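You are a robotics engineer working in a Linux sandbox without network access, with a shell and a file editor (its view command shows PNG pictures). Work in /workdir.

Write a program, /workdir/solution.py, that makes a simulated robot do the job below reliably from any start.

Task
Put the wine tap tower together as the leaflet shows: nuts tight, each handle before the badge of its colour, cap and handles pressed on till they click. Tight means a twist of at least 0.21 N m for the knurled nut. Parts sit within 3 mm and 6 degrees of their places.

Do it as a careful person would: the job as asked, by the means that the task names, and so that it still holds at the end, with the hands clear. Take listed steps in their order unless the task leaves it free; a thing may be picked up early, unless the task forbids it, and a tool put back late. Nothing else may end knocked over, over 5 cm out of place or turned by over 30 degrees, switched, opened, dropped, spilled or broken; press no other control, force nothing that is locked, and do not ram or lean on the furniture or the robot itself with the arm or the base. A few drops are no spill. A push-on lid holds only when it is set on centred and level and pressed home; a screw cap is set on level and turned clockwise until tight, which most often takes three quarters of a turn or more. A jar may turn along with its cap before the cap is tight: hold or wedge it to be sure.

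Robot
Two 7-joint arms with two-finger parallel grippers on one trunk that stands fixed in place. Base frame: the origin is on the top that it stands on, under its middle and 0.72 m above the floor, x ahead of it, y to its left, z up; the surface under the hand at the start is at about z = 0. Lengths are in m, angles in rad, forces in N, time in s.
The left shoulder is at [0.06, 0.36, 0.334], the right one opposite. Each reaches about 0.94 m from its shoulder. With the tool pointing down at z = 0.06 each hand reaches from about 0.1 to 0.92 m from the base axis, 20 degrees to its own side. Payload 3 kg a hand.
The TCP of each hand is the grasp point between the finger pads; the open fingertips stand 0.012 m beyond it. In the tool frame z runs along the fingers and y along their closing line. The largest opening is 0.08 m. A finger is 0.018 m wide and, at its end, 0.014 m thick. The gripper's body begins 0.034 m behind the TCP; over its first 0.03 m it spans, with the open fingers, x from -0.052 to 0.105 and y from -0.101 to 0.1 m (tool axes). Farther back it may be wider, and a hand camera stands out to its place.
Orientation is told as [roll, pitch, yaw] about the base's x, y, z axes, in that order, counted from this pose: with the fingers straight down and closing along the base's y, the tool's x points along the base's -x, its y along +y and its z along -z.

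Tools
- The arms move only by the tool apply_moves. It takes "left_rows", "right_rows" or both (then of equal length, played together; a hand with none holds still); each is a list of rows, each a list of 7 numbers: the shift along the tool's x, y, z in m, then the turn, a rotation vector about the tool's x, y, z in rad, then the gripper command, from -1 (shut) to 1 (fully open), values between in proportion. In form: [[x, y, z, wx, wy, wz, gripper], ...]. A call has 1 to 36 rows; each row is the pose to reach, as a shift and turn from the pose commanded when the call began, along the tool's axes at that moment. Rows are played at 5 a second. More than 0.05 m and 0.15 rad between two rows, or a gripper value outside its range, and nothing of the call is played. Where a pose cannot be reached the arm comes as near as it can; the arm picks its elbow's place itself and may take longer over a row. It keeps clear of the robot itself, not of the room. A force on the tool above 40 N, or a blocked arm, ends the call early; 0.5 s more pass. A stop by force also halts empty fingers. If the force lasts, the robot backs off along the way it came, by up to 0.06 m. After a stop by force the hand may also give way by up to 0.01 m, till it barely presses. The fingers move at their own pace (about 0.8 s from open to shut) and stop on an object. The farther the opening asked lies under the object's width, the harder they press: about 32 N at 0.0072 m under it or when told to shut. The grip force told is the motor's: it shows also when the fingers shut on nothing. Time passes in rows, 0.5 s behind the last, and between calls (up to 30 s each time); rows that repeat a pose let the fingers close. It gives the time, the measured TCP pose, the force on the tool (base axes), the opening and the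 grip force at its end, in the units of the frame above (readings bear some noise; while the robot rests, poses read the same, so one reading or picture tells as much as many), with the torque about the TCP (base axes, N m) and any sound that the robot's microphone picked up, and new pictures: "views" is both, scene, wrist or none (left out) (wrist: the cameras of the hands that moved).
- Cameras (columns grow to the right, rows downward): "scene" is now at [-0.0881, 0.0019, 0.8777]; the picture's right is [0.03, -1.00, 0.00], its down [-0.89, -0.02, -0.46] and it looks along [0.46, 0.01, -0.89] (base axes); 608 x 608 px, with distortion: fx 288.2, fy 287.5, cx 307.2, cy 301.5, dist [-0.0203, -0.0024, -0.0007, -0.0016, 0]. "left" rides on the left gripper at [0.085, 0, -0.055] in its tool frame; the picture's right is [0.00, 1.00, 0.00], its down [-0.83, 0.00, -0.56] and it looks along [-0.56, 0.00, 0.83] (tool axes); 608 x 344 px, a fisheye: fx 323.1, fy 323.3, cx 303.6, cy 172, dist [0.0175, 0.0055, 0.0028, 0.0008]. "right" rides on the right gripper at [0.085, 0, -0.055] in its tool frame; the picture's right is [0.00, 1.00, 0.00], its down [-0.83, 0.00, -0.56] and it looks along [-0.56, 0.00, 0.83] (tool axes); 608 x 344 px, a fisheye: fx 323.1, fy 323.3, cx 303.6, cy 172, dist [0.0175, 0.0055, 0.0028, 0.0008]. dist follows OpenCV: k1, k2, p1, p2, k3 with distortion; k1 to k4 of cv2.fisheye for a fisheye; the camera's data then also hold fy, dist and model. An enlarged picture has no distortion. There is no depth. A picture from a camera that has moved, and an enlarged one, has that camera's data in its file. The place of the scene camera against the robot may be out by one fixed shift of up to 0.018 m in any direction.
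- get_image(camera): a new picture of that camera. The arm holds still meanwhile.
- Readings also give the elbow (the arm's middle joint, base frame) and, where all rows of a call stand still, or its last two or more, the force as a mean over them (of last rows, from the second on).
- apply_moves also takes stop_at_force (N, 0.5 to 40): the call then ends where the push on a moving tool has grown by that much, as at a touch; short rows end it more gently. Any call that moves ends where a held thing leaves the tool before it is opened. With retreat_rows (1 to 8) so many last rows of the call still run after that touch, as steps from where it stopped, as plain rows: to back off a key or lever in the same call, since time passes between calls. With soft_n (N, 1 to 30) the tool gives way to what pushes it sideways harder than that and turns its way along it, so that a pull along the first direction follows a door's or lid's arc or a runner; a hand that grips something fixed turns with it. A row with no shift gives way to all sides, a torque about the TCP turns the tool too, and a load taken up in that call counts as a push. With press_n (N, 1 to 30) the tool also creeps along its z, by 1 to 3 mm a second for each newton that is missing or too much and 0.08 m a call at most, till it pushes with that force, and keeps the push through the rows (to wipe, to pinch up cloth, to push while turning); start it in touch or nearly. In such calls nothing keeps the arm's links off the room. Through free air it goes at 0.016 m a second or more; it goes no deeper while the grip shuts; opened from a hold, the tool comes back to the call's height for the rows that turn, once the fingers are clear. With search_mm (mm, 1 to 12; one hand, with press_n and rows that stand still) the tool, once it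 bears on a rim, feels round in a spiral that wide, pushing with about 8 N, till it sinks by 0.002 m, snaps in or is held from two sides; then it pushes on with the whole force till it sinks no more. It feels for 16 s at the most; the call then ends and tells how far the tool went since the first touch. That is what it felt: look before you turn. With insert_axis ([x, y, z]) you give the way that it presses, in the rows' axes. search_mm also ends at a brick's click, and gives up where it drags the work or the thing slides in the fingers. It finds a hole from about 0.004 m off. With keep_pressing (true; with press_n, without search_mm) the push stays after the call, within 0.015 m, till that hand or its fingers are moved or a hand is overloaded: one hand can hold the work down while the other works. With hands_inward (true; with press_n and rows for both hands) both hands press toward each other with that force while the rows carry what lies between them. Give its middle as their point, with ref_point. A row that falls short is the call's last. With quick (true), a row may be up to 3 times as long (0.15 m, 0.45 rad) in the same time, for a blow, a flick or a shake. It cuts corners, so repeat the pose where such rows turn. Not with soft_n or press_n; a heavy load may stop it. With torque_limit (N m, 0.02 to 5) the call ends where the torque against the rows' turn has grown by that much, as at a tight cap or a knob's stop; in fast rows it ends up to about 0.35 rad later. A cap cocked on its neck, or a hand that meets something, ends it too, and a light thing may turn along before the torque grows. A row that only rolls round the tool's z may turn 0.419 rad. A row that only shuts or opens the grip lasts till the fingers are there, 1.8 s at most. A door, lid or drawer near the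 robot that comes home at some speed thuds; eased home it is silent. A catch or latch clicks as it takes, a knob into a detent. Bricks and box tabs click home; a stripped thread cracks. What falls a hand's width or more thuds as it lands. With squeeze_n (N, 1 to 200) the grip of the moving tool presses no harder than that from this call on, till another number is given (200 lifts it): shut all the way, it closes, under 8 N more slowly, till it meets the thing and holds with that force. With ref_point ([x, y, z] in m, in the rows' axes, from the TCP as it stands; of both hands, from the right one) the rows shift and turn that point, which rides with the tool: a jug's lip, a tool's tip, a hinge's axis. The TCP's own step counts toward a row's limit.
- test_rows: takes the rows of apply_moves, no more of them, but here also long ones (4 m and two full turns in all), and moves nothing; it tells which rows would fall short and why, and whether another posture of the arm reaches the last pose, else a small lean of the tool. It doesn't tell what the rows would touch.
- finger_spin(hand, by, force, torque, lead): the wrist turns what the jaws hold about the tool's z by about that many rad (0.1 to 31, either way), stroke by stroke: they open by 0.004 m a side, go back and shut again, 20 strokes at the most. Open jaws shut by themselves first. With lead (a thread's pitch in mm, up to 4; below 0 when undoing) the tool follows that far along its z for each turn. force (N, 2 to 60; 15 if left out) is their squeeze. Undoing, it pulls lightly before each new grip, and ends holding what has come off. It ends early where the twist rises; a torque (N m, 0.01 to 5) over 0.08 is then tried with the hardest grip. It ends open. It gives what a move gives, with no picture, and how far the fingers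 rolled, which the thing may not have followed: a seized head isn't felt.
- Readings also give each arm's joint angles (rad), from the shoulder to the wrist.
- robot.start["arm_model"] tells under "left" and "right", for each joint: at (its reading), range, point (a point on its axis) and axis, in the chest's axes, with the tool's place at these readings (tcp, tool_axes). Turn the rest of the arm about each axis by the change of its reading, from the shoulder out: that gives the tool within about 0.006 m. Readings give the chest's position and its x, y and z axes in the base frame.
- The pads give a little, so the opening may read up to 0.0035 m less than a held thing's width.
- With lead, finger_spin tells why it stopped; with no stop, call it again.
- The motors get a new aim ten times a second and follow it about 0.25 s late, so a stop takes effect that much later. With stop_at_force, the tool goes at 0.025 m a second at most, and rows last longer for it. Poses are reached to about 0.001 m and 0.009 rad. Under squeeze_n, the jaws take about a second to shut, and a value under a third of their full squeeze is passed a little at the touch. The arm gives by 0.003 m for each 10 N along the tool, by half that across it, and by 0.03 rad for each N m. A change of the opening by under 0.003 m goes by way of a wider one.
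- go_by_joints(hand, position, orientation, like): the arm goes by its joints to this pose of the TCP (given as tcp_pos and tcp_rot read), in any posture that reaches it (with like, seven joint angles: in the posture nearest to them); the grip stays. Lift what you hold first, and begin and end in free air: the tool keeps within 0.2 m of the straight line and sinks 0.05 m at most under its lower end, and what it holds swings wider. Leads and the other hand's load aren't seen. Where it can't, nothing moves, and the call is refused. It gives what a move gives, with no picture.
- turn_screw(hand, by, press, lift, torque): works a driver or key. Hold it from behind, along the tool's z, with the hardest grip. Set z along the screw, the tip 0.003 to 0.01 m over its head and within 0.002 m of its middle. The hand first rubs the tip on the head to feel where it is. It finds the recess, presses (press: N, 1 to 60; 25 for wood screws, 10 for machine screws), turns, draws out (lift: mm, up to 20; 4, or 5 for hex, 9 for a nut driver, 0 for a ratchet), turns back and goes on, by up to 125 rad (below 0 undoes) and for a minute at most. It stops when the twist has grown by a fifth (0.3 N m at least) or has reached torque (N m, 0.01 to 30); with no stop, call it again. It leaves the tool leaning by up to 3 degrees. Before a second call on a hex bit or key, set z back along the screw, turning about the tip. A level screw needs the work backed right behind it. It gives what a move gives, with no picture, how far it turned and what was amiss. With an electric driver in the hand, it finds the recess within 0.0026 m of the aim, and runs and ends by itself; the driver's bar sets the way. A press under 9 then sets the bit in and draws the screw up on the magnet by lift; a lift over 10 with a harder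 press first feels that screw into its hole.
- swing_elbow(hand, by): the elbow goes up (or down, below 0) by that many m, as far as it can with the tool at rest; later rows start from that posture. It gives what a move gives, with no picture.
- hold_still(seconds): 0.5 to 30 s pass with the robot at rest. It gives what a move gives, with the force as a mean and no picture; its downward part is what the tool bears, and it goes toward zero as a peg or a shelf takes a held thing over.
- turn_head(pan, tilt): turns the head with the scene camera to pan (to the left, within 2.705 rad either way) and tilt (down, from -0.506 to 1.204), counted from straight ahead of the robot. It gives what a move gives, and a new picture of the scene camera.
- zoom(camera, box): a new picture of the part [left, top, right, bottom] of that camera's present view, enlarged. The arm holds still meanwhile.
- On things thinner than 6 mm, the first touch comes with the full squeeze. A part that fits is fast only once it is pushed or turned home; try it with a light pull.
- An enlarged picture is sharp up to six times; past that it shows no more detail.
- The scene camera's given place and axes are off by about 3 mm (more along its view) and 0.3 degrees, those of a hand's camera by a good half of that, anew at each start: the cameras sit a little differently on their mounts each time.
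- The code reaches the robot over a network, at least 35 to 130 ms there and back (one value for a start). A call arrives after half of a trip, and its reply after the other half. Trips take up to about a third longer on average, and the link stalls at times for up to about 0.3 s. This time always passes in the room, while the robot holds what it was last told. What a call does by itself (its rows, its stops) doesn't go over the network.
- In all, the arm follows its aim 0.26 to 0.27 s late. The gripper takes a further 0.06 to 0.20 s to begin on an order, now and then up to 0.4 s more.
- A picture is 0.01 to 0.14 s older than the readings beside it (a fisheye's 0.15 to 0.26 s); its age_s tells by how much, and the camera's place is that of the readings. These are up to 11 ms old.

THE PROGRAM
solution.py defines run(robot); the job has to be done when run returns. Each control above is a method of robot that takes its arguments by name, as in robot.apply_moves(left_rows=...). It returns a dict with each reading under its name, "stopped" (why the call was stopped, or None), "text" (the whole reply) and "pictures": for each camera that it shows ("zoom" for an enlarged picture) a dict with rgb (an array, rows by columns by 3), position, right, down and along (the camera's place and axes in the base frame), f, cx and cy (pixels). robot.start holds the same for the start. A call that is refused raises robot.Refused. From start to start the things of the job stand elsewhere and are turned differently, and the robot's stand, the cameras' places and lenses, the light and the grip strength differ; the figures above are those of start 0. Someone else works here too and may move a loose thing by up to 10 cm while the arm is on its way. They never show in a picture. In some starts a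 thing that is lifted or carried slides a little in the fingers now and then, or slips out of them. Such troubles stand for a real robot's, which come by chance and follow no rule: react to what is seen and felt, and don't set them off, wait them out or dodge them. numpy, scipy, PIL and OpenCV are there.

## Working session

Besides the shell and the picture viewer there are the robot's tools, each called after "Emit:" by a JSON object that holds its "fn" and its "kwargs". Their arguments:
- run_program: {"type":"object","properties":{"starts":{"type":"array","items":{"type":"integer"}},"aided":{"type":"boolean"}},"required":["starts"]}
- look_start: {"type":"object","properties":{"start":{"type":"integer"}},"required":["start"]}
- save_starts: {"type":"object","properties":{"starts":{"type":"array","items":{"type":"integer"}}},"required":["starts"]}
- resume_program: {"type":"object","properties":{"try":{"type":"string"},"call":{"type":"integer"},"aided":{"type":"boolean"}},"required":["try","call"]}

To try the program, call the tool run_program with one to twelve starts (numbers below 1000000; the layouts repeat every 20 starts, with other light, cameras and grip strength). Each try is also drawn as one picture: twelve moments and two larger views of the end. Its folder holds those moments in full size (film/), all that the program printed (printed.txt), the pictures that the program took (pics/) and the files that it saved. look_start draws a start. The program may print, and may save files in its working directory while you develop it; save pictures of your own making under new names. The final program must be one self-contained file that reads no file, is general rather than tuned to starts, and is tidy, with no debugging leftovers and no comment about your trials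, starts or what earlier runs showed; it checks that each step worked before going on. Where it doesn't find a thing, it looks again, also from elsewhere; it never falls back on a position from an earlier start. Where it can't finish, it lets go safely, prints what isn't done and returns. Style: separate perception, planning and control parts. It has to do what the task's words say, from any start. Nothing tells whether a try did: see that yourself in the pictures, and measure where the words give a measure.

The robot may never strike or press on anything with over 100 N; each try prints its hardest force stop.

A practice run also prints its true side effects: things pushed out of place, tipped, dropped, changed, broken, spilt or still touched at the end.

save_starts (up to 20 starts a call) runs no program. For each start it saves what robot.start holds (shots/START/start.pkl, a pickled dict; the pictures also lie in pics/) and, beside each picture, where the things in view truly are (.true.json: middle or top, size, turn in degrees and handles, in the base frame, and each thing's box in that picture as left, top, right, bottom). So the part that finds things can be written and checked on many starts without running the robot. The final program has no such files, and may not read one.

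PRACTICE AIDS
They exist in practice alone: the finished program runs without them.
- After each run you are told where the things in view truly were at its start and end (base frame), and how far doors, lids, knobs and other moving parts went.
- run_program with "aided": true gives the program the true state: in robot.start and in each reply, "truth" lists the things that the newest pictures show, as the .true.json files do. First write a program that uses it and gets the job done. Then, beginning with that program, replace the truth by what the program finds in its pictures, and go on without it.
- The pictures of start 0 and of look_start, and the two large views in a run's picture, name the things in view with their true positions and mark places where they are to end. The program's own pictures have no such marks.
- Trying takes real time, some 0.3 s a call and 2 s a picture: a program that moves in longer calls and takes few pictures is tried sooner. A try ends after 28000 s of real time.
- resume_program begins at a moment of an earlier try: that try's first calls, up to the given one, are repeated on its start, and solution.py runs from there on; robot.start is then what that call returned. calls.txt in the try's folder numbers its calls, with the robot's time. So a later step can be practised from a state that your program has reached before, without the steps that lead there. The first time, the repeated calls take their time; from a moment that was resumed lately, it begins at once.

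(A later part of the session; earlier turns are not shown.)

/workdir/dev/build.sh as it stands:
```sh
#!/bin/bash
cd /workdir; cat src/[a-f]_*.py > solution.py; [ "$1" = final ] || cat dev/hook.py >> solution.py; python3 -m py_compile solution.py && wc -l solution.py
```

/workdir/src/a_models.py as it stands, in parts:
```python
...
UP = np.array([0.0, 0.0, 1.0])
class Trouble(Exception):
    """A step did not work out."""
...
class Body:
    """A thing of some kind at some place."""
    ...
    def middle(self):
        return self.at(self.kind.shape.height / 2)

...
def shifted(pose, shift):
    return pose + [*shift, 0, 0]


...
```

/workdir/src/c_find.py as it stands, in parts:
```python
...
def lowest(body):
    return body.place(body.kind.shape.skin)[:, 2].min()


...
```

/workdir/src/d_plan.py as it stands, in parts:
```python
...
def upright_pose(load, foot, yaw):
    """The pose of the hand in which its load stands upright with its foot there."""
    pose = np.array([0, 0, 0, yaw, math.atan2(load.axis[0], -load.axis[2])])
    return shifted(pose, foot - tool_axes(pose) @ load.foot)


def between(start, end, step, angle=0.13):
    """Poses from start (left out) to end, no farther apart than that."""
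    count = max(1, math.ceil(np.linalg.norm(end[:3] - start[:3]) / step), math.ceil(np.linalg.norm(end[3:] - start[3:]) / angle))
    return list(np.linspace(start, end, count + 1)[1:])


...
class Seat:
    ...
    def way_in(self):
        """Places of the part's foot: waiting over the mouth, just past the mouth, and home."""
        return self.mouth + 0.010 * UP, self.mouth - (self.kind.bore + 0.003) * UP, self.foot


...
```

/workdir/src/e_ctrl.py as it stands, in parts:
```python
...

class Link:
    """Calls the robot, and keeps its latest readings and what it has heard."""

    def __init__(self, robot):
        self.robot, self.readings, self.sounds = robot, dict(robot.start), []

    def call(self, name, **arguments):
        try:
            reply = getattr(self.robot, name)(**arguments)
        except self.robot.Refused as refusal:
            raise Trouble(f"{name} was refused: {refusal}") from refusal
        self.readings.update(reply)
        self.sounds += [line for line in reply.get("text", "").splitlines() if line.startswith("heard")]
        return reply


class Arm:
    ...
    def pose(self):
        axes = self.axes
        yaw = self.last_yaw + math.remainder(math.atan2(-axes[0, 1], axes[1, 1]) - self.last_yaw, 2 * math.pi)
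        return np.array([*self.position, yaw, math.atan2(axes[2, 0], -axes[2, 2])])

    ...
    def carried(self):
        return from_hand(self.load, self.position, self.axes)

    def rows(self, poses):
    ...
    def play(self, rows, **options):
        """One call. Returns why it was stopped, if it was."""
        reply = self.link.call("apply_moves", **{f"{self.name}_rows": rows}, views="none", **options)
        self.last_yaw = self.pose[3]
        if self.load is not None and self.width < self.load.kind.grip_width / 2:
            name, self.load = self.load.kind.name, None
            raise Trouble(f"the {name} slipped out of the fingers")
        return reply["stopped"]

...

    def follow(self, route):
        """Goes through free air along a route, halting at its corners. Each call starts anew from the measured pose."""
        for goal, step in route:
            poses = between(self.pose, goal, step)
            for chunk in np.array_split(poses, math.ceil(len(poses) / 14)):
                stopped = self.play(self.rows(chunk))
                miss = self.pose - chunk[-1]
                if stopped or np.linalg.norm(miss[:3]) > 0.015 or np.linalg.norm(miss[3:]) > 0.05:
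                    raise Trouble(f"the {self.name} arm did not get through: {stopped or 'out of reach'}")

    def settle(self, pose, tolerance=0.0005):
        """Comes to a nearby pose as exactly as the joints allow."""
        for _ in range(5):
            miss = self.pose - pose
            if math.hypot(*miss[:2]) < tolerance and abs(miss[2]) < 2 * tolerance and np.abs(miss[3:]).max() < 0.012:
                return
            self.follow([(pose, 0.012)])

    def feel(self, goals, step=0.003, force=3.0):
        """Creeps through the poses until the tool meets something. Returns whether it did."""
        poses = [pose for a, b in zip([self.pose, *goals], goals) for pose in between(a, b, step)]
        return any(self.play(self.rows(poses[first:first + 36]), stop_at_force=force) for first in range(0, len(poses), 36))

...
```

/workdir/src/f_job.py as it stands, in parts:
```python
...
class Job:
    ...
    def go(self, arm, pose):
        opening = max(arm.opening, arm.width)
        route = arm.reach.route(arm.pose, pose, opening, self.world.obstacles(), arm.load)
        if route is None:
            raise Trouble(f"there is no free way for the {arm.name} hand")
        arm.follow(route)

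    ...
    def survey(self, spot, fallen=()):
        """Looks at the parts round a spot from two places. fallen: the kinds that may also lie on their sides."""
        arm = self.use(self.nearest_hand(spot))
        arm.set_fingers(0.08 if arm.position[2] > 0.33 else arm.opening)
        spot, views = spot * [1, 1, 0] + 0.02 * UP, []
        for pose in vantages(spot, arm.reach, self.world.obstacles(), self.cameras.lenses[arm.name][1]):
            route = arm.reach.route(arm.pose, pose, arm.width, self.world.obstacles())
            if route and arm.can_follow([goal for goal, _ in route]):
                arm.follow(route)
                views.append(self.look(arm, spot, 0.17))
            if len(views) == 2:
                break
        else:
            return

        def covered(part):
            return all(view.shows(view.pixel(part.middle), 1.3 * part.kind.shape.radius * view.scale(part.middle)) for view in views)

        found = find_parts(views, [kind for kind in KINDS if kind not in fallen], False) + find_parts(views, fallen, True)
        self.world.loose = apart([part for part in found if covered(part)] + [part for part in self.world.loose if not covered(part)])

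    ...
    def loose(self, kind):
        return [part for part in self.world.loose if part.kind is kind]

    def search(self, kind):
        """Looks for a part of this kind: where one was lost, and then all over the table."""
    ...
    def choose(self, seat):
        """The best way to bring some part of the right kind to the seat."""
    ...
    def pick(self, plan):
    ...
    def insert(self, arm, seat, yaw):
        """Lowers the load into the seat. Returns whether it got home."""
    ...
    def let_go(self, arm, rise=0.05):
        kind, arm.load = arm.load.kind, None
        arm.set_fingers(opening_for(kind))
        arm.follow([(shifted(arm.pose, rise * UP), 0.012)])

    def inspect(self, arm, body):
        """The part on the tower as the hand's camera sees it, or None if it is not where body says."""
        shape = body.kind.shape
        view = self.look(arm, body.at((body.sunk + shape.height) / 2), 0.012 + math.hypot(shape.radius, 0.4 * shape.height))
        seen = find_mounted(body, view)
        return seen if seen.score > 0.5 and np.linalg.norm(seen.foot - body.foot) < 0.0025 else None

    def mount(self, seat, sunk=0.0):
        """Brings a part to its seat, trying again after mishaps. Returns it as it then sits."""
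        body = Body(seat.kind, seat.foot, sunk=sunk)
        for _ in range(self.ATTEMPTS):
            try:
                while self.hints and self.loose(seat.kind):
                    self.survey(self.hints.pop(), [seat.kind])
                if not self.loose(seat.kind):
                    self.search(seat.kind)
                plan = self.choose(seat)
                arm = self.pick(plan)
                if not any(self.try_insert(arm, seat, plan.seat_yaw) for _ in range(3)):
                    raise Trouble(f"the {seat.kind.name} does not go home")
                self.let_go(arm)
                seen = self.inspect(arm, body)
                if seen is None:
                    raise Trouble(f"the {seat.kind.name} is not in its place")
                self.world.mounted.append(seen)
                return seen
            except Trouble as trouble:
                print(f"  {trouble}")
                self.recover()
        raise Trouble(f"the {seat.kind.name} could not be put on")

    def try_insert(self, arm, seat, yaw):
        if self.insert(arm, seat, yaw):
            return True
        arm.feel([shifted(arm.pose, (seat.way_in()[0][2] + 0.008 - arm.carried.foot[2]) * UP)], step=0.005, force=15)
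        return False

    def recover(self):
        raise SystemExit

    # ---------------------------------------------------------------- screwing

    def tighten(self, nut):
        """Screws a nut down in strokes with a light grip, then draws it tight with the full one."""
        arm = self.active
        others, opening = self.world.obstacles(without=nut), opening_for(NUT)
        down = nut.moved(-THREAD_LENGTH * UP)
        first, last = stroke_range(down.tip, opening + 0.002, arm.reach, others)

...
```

Emit:
{"fn": "run_program", "kwargs": {"starts": [0], "aided": true}}

```text
start 0: the program ran to its end; ended at 166 s after 98 calls; force stops 0; side effects: none; picture: runs/024_start0/film.png
truly, at the start (base frame, m): brass lever middle [0.344, 0.448, 0.038], turned -90.0 degrees; nylon washer middle [0.281, 0.437, 0.012], turned -94.0 degrees; brass lever middle [0.344, 0.396, 0.038], turned -90.0 degrees; nylon washer middle [0.284, 0.399, 0.012], turned -91.0 degrees; brass lever middle [0.344, 0.344, 0.038], turned -90.0 degrees; nylon washer middle [0.302, 0.331, 0.012], turned -107.0 degrees; brass lever middle [0.344, 0.292, 0.038], turned -90.0 degrees; nylon washer middle [0.264, 0.292, 0.02], turned -90.0 degrees; knurled nut middle [0.266, -0.184, 0.019], turned -88.0 degrees; green handle middle [0.324, -0.296, 0.048], turned -90.0 degrees; knurled nut middle [0.272, -0.242, 0.019], turned -94.0 degrees; yellow handle middle [0.324, -0.192, 0.048], turned -90.0 degrees; knurled nut middle [0.26, -0.293, 0.019], turned -84.0 degrees; pink handle middle [0.324, -0.348, 0.048], turned -90.0 degrees; knurled nut middle [0.272, -0.347, 0.019], turned -85.0 degrees; red handle middle [0.324, -0.244, 0.048], turned -90.0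 degrees
truly, at the end (base frame, m): brass lever middle [0.344, 0.448, 0.038], turned -90.0 degrees; nylon washer middle [0.281, 0.437, 0.012], turned -94.0 degrees; brass lever middle [0.344, 0.396, 0.038], turned -90.0 degrees; nylon washer middle [0.284, 0.399, 0.012], turned -91.0 degrees; brass lever middle [0.344, 0.344, 0.038], turned -90.0 degrees; nylon washer middle [0.302, 0.331, 0.012], turned -107.0 degrees; brass lever middle [0.344, 0.292, 0.038], turned -90.0 degrees; nylon washer middle [0.264, 0.292, 0.02], turned -90.0 degrees; knurled nut middle [0.266, -0.184, 0.019], turned -88.0 degrees; green handle middle [0.324, -0.296, 0.048], turned -90.0 degrees; knurled nut middle [0.272, -0.242, 0.019], turned -94.0 degrees; yellow handle middle [0.324, -0.192, 0.048], turned -90.0 degrees; knurled nut middle [0.26, -0.293, 0.019], turned -84.0 degrees; pink handle middle [0.324, -0.348, 0.048], turned -90.0 degrees; knurled nut middle [0.272, -0.347, 0.019], turned -85.0 degrees; red handle middle [0.324, -0.244, 0.048], turned -90.0 degrees
03.9], [333.4, -81.5, 203.8]] [433.5, 50.3, 232.0] ['green', 'yellow', 'pink', 'red']
[  68  116.2]    miss right [-0.4, -6.4, -5.8] [-0.001 -0.001] goal [ 0.373 -0.222  0.322  0.     0.47 ] rows 11 T 3.1 [ 0.18 -0.34  0.13  2.43  0.17  1.51  0.24]
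[  69  117.2]      then [-0.4, -6.8, -5.5]
[  74  119.6] survey [321.3, -271.2, 33.5] 5.9s
[  74  119.6]       cap mid [401.3, -249.4, 29.9] tilt 0.0 sc 1.06
[  74  119.6]       pink handle mid [323.6, -347.2, 47.2] tilt 0.0 sc 1.03 | err [-0.4, 0.8, -0.8] ttilt 0
[  74  119.6]       yellow handle mid [323.4, -191.5, 47.1] tilt 0.0 sc 1.02 | err [-0.6, 0.5, -0.9] ttilt 0
[  74  119.6]       nut mid [271.9, -346.3, 18.3] tilt 0.0 sc 1.01 | err [-0.1, 0.7, -0.7] ttilt 0
[  74  119.6]       nut mid [259.3, -292.4, 18.6] tilt 0.0 sc 0.98 | err [-0.7, 0.6, -0.4] ttilt 0
[  74  119.6]       red handle mid [323.5, -243.7, 48.0] tilt 0.0 sc 0.97 | err [-0.5, 0.3, -0.0] ttilt 0
[  74  119.6]       green handle mid [323.6, -295.3, 47.2] tilt 0.0 sc 0.95 | err [-0.4, 0.7, -0.8] ttilt 0
[  74  119.6]       nut mid [271.1, -241.3, 19.1] tilt 0.0 sc 0.95 | err [-0.9, 0.7, 0.1] ttilt 0
[  74  119.6]       nut mid [264.7, -183.4, 18.3] tilt 0.0 sc 0.92 | err [-1.3, 0.6, -0.7] ttilt 0
[  84  135.1] survey [298.6, 368.3, 24.8] 6.7s
[  84  135.1]       washer mid [263.4, 291.0, 22.3] tilt 12.9 sc 1.08 | err [-0.6, -1.0, 2.3] ttilt 0
[  84  135.1]       washer mid [282.8, 398.4, 11.6] tilt 0.0 sc 1.08 | err [-1.2, -0.6, -0.4] ttilt 0
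[  84  135.1]       washer mid [279.6, 437.2, 10.8] tilt 0.0 sc 1.08 | err [-1.4, 0.2, -1.2] ttilt 0
[  84  135.1]       washer mid [301.8, 330.2, 11.9] tilt 0.0 sc 1.02 | err [-0.2, -0.8, -0.1] ttilt 0
[  84  135.1]       lever mid [343.3, 395.7, 36.6] tilt 0.0 sc 1.00 | err [-0.7, -0.3, -1.4] ttilt 0
[  84  135.1]       lever mid [343.5, 291.3, 36.4] tilt 0.0 sc 0.98 | err [-0.5, -0.7, -1.6] ttilt 0
[  84  135.1]       lever mid [343.1, 447.6, 36.6] tilt 0.0 sc 0.97 | err [-0.9, -0.4, -1.4] ttilt 0
[  84  135.1]       lever mid [343.4, 343.5, 36.4] tilt 0.0 sc 0.96 | err [-0.6, -0.5, -1.6] ttilt 0
[  85  135.1] choose left cap [ 0.402 -0.25   0.046 -0.4    0.2  ] cost 0.68 yaw -0.40 3.9s [-0.  -0.5  0.1  2.5  0.1  1.6  0.1]
[  91  154.5]   again cap mid [401.3, -249.6, 30.1] tilt 0.0 sc 0.90 moved [-0.1, -0.3, 0.2]
[  98  166.1]    > stopped in row 7 (left hand): the held thing left the tool; the commanded pose is now the measured one
  the cap slipped out of the fingers
[  98  166.1] END cpu 48
```

```bash
cd /workdir; grep -v '^.\{14\}      ' runs/024_start0/printed.txt | cut -c1-200
```

```text
[  26   36.9] calib [1.8, -0.2, 1.5, -2.4, -2.7, 1.4] [333.5, 182.3, 204.2]
[  49   73.3] calib [-0.1, -0.5, 0.6, -4.6, 4.1, -1.6] [333.4, -81.5, 203.8]
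[  61   94.8] tower [[333.5, 182.3, 204.2], [333.6, 94.3, 204.1], [333.4, 6.1, 203.9], [333.4, -81.5, 203.8]] [433.5, 50.3, 232.0] ['green', 'yellow', 'pink', 'red']
[  68  116.2]    miss right [-0.4, -6.4, -5.8] [-0.001 -0.001] goal [ 0.373 -0.222  0.322  0.     0.47 ] rows 11 T 3.1 [ 0.18 -0.34  0.13  2.43  0.17  1.51  0.24]
[  69  117.2]      then [-0.4, -6.8, -5.5]
[  74  119.6] survey [321.3, -271.2, 33.5] 5.9s
[  84  135.1] survey [298.6, 368.3, 24.8] 6.7s
[  85  135.1] choose left cap [ 0.402 -0.25   0.046 -0.4    0.2  ] cost 0.68 yaw -0.40 3.9s [-0.  -0.5  0.1  2.5  0.1  1.6  0.1]
[  91  154.5]   again cap mid [401.3, -249.6, 30.1] tilt 0.0 sc 0.90 moved [-0.1, -0.3, 0.2]
[  98  166.1]    > stopped in row 7 (left hand): the held thing left the tool; the commanded pose is now the measured one
  the cap slipped out of the fingers
[  98  166.1] END cpu 48
```

```bash
cd /workdir && grep -rhi "command" runs/*/printed.txt | cut -c1-330 | sed 's/[0-9]\+/N/g' | sort | uniq -c | sort -rn | head -20; tail -12 runs/024_start0/calls.txt; ls runs/024_start0/film
```

```text
      1 touch t=N.N [N.N, N.N, N.N] [N.N, N.N, N.N] F [-N.N, -N.N, -N.N] T [N.N, N.N, N.N] w N.N N.N q [N.N, N.N, N.N, N.N, -N.N, N.N, N.N] stopped in row N (right hand): the force on the tool changed by as much as was asked; the commanded pose now lies on the row's line, as far along as the tool got 
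      1 touch t=N.N [N.N, -N.N, N.N] [-N.N, -N.N, N.N] F [-N.N, N.N, N.N] T [N.N, -N.N, N.N] w N.N N.N q [N.N, N.N, N.N, N.N, -N.N, N.N, N.N] stopped in row N (right hand): the force on the tool changed by as much as was asked; the commanded pose now lies on the row's line, as far along as the tool got ["
      1 stopped in row N (left hand): it sank and bears again, or is held from two sides; the commanded pose is now the measured one
      1 [  N  N.N]    > stopped in row N (left hand): the held thing left the tool; the commanded pose is now the measured one
87 150.7 s apply_moves
88 152.5 s apply_moves
89 153.5 s apply_moves
90 154.5 s apply_moves
91 154.6 s zoom
92 156.7 s apply_moves
93 158.9 s apply_moves
94 159.7 s apply_moves
95 160.5 s apply_moves
96 161.5 s apply_moves
97 163.7 s apply_moves
98 166.1 s apply_moves
00_0s.png
01_9s.png
02_22s.png
03_43s.png
04_54s.png
05_66s.png
06_79s.png
07_91s.png
08_108s.png
09_135s.png
10_154s.png
11_166s.png
```

View /workdir/runs/024_start0/film.png

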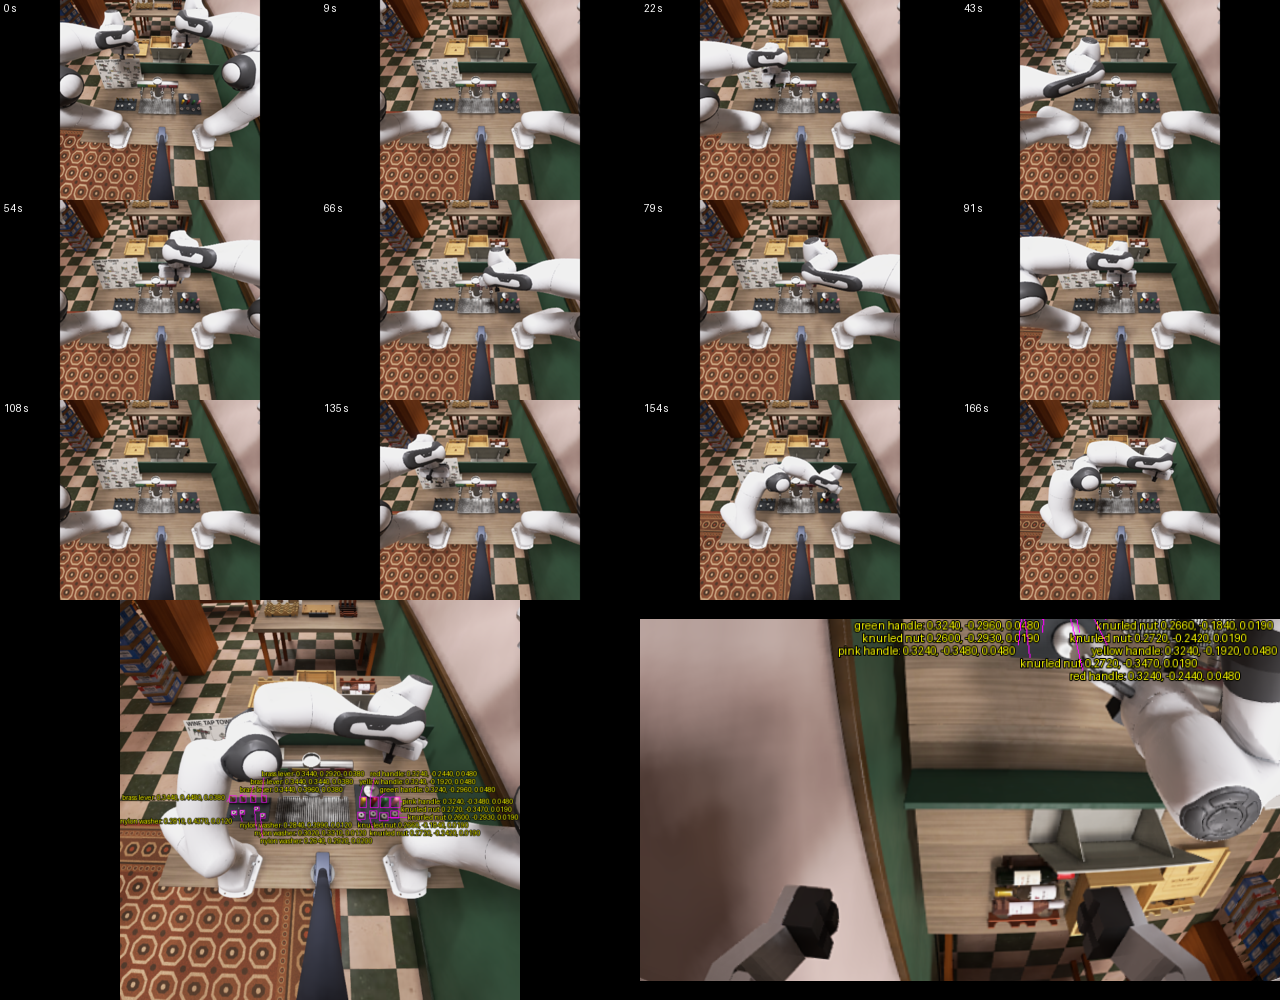

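```bash
cd /workdir/runs/024_start0 && python3 -c "
from PIL import Image
a=Image.open('film/11_166s.png');print(a.size)
b=Image.open('film/08_108s.png')
s=a.size[0]/608
o=Image.new('RGB',(1200,700))
for i,x in enumerate((b,a)): o.paste(x.crop([int(v*s) for v in (330,240,450,380)]).resize((600,700),Image.LANCZOS),(600*i,0))
o.save('/tmp/m.png')"
```

```text
(640, 400)
```

View /tmp/m.png

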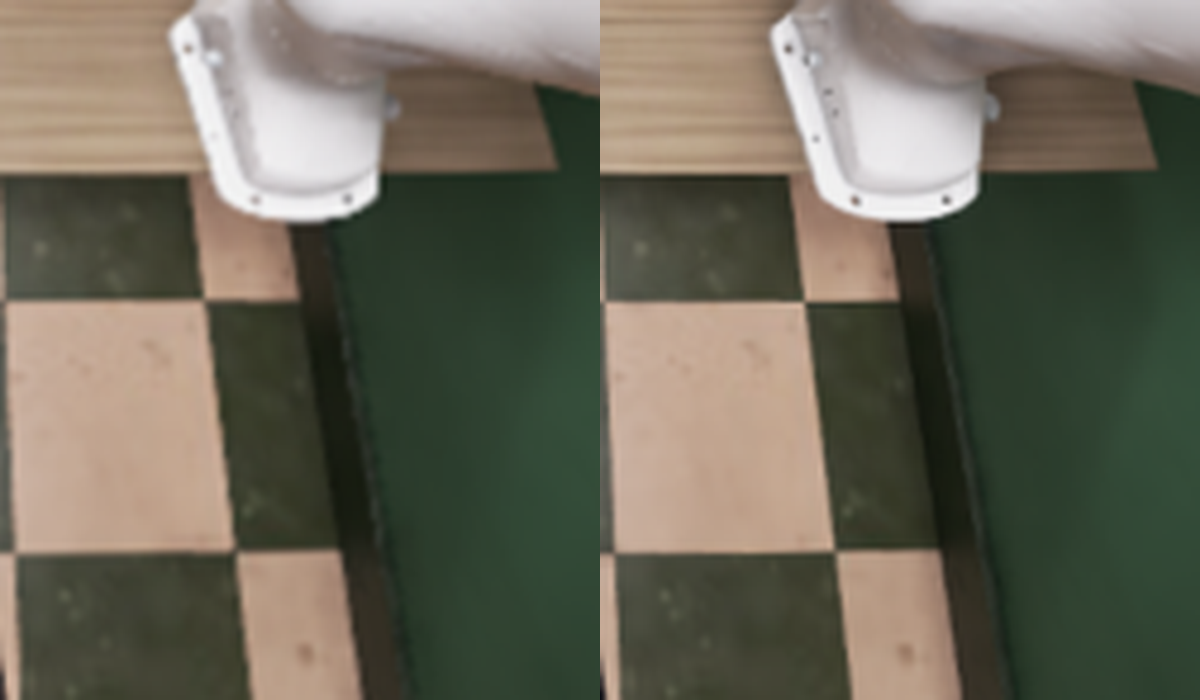

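```bash
cd /workdir/runs/024_start0 && python3 -c "
from PIL import Image
a=Image.open('film/11_166s.png')
b=Image.open('film/08_108s.png')
o=Image.new('RGB',(1200,600))
for i,x in enumerate((b,a)): o.paste(x.crop((335,155,415,235)).resize((600,600),Image.LANCZOS),(600*i,0))
o.save('/tmp/m.png')"
```

```text
(no output)
```

View /tmp/m.png

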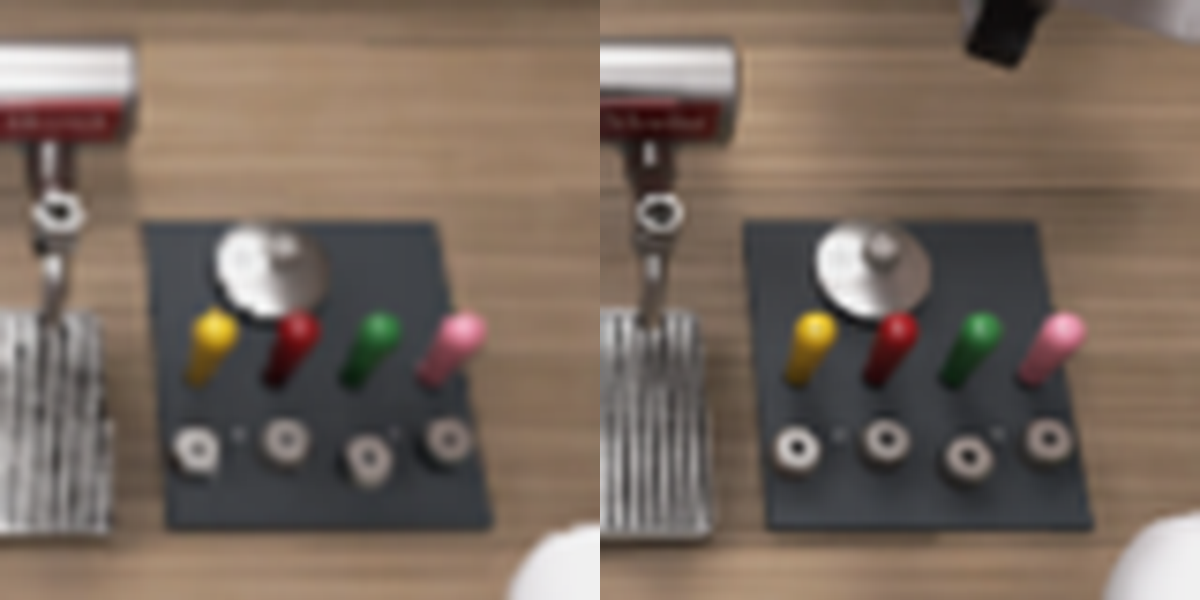

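```bash
cd /workdir && python3 - <<'E'
s=open('src/e_ctrl.py').read()
old=s[s.index("    def follow(self, route):"):s.index("    def settle(")]
new='''    def follow(self, route):
        """Goes through free air along a route, halting at its corners. Each call starts anew from the measured pose."""
        for goal, step in route:
            for _ in range(2):
                poses = between(self.pose, goal, step)
                for chunk in np.array_split(poses, math.ceil(len(poses) / 14)):
                    stopped = self.play(self.rows(chunk))
                    miss = self.pose - chunk[-1]
                    if stopped or np.linalg.norm(miss[:3]) > 0.025 or np.linalg.norm(miss[3:]) > 0.06:
                        raise Trouble(f"the {self.name} arm did not get through: {stopped or 'out of reach'}")
                if np.linalg.norm(miss[:3]) < 0.004:
                    break

'''
s=s.replace(old,new)
s=s.replace('''        if self.load is not None and self.width < self.load.kind.grip_width / 2:
            name, self.load = self.load.kind.name, None
            raise Trouble(f"the {name} slipped out of the fingers")
''','''        if self.load is not None and (self.width < self.load.kind.grip_width / 2 or "left the tool" in (reply["stopped"] or "")):
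            lost, self.load = self.carried, None
            raise Dropped(lost)
''')
s=s.replace('''class Link:''','''class Dropped(Trouble):
    """A part has left the fingers."""

    def __init__(self, part):
        super().__init__(f"the {part.kind.name} slipped out of the fingers")
        self.part = part


class Link:''')
open('src/e_ctrl.py','w').write(s)

s=open('src/f_job.py').read()
old=s[s.index("    def mount(self"):s.index("    # ---------------------------------------------------------------- screwing")]
new='''    def mount(self, seat, sunk=0.0):
        """Brings a part to its seat, trying again after mishaps. Returns it as it then sits."""
        body = Body(seat.kind, seat.foot, sunk=sunk)
        for _ in range(self.ATTEMPTS):
            plan = None
            try:
                while self.hints and self.loose(seat.kind):
                    self.survey(self.hints.pop(), [seat.kind])
                if not self.loose(seat.kind):
                    self.search(seat.kind)
                plan = self.choose(seat)
                arm = self.pick(plan)
                if not any(self.try_insert(arm, seat, plan.seat_yaw) for _ in range(3)):
                    raise Trouble(f"the {seat.kind.name} does not go home")
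                self.let_go(arm)
                seen = self.inspect(arm, body)
                if seen is None:
                    raise Trouble(f"the {seat.kind.name} is not in its place")
                self.world.mounted.append(seen)
                return seen
            except Trouble as trouble:
                print(f"  {trouble}")
                self.recover(trouble, plan)
        raise Trouble(f"the {seat.kind.name} could not be put on")

    def try_insert(self, arm, seat, yaw):
        if self.insert(arm, seat, yaw):
            return True
        arm.feel([shifted(arm.pose, (seat.way_in()[0][2] + 0.008 - arm.carried.foot[2]) * UP)], step=0.005, force=15)
        return False

    def put_back(self, arm, plan):
        """Stands the load where it came from."""
        place = np.array([*plan.part.middle[:2], lowest(plan.part)])
        self.hints.append(place)
        low = upright_pose(arm.load, place, plan.grasp[3])
        self.go(arm, shifted(low, 0.03 * UP))
        arm.settle(shifted(low, 0.03 * UP))
        arm.feel([shifted(low, -0.01 * UP)])
        self.let_go(arm)

    def recover(self, trouble, plan):
        """Leaves the hand empty after a mishap, and notes where its part is to be looked for."""
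        arm = self.active
        try:
            if arm.load is not None:
                self.put_back(arm, plan)
        except Dropped as dropped:
            trouble = dropped
        if isinstance(trouble, Dropped):
            self.hints.append(trouble.part.middle)
            self.link.call("hold_still", seconds=3)

'''
s=s.replace(old,new)
s=s.replace('''        spot, views = spot * [1, 1, 0] + 0.02 * UP, []
''','''        spot, views = spot * [1, 1, 0] + 0.02 * UP, []
        fallen = {*fallen, *(part.kind for part in self.world.loose if part.tilt > 0.8)}
''')
open('src/f_job.py','w').write(s)
E
bash dev/build.sh
```

```text
1606 solution.py
```

Emit:
{"fn": "run_program", "kwargs": {"starts": [0], "aided": true}}

```text
start 0: the program ran to its end; ended at 1354 s after 768 calls; force stops 0; side effects: none; picture: runs/025_start0/film.png
truly, at the start (base frame, m): brass lever middle [0.344, 0.448, 0.038], turned -90.0 degrees; nylon washer middle [0.281, 0.437, 0.012], turned -94.0 degrees; brass lever middle [0.344, 0.396, 0.038], turned -90.0 degrees; nylon washer middle [0.284, 0.399, 0.012], turned -91.0 degrees; brass lever middle [0.344, 0.344, 0.038], turned -90.0 degrees; nylon washer middle [0.302, 0.331, 0.012], turned -107.0 degrees; brass lever middle [0.344, 0.292, 0.038], turned -90.0 degrees; nylon washer middle [0.264, 0.292, 0.02], turned -90.0 degrees; knurled nut middle [0.266, -0.184, 0.019], turned -88.0 degrees; green handle middle [0.324, -0.296, 0.048], turned -90.0 degrees; knurled nut middle [0.272, -0.242, 0.019], turned -94.0 degrees; yellow handle middle [0.324, -0.192, 0.048], turned -90.0 degrees; knurled nut middle [0.26, -0.293, 0.019], turned -84.0 degrees; pink handle middle [0.324, -0.348, 0.048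], turned -90.0 degrees; knurled nut middle [0.272, -0.347, 0.019], turned -85.0 degrees; red handle middle [0.324, -0.244, 0.048], turned -90.0 degrees
truly, at the end (base frame, m): brass lever middle [0.334, 0.006, 0.212], turned -90.0 degrees; nylon washer middle [0.281, 0.435, 0.012], turned -106.0 degrees; brass lever middle [0.334, 0.095, 0.212], turned 91.0 degrees; nylon washer middle [0.284, 0.399, 0.012], turned -91.0 degrees; brass lever middle [0.334, 0.182, 0.212], turned -88.0 degrees; nylon washer middle [0.334, 0.182, 0.208], turned -109.0 degrees; brass lever middle [0.334, -0.082, 0.212], turned -90.0 degrees; nylon washer middle [0.334, 0.094, 0.208], turned -6.0 degrees; knurled nut middle [0.334, 0.182, 0.206], turned -66.0 degrees; green handle middle [0.324, -0.296, 0.048], turned -90.0 degrees; knurled nut middle [0.272, -0.242, 0.019], turned -94.0 degrees; yellow handle middle [0.324, -0.192, 0.048], turned -90.0 degrees; knurled nut middle [0.26, -0.293, 0.019], turned -84.0 degrees; pink handle middle [0.324, -0.348, 0.048], turned -90.0 degrees; knurled nut middle [0.272, -0.347, 0.019], turned -85.0 degrees; red handle middle [0.324, -0.244, 0.048], turned -90.0 degrees
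    > stopped in row 4 (left hand): it sank and bears again, or is held from two sides; the commanded pose is now the measured one
[ 740 1284.0]   press 4 {'search_mm': 5} foot [334.7, 95.4, 212.6] F [-1.0, -0.4, 1.4]
[ 744 1288.5]   inhand washer mid [334.1, 94.7, 263.0] tilt 0.7 sc 0.79 | err [0.1, -0.3, -0.0] ttilt 1 dfoot [0.5, 0.0, -0.1] dmid [0.4, 0.1, -0.1] nominal  | err [-0.4, -0.4, 0.1] ttilt 1 1.5s
[ 746 1295.5]   feel True tcp [333.7, 91.9, 229.3] foot [333.1, 93.2, 212.4] F [0.1, 0.3, 0.3] w 0.0185
[ 747 1300.0]    > stopped in row 4 (left hand): it sank and bears again, or is held from two sides; the commanded pose is now the measured one
[ 747 1300.0]   press 4 {'search_mm': 3} foot [334.9, 95.6, 212.7] F [-1.7, -1.4, 1.3]
[ 748 1309.2]    > stopped in row 4 (left hand): it sank and bears again, or is held from two sides; the commanded pose is now the measured one
[ 748 1309.2]   press 4 {'search_mm': 5} foot [333.8, 92.6, 212.6] F [0.6, 2.4, 0.3]
[ 752 1313.7]   inhand washer mid [333.2, 94.6, 264.5] tilt 0.1 sc 0.76 | err [-0.8, 0.6, 0.5] ttilt 1 dfoot [-0.0, -0.2, 0.2] dmid [-0.0, -0.2, 0.2] nominal  | err [-0.8, 0.8, 0.3] ttilt 1 1.0s
[ 758 1323.1]   feel True tcp [335.3, 91.6, 229.4] foot [334.6, 92.7, 212.7] F [-0.1, -0.7, -0.2] w 0.0185
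[ 759 1329.4]    > stopped in row 4 (left hand): it sank and bears again, or is held from two sides; the commanded pose is now the measured one
[ 759 1329.4]   press 4 {'search_mm': 3} foot [333.7, 91.9, 212.8] F [-0.5, 1.8, 0.7]
[ 760 1337.4]    > stopped in row 4 (left hand): it sank and bears again, or is held from two sides; the commanded pose is now the measured one
[ 760 1337.4]   press 4 {'search_mm': 5} foot [333.6, 92.1, 212.8] F [0.6, 0.9, 0.8]
  the washer does not go home
[ 766 1351.2]   feel True tcp [281.7, 433.9, 25.2] foot [280.5, 434.4, 8.5] F [-0.2, -0.6, -0.6] w 0.0185
Traceback (most recent call last):
  File "solution.py", line 1602, in run
    try: _run(robot)
  File "solution.py", line 1498, in run
    Job(robot).run()
  File "solution.py", line 1491, in run
    fit()
  File "solution.py", line 1485, in <lambda>
    yield f"the {name} of tap {number + 1}", number, lambda fit=fit, number=number: fit(number)
  File "solution.py", line 1467, in fit_washer
    self.mount(self.on_tap(WASHER, number))
  File "solution.py", line 1384, in mount
    raise Trouble(f"the {seat.kind.name} could not be put on")
<run_path>.Trouble: the washer could not be put on

[ 768 1354.0] END cpu 164
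```

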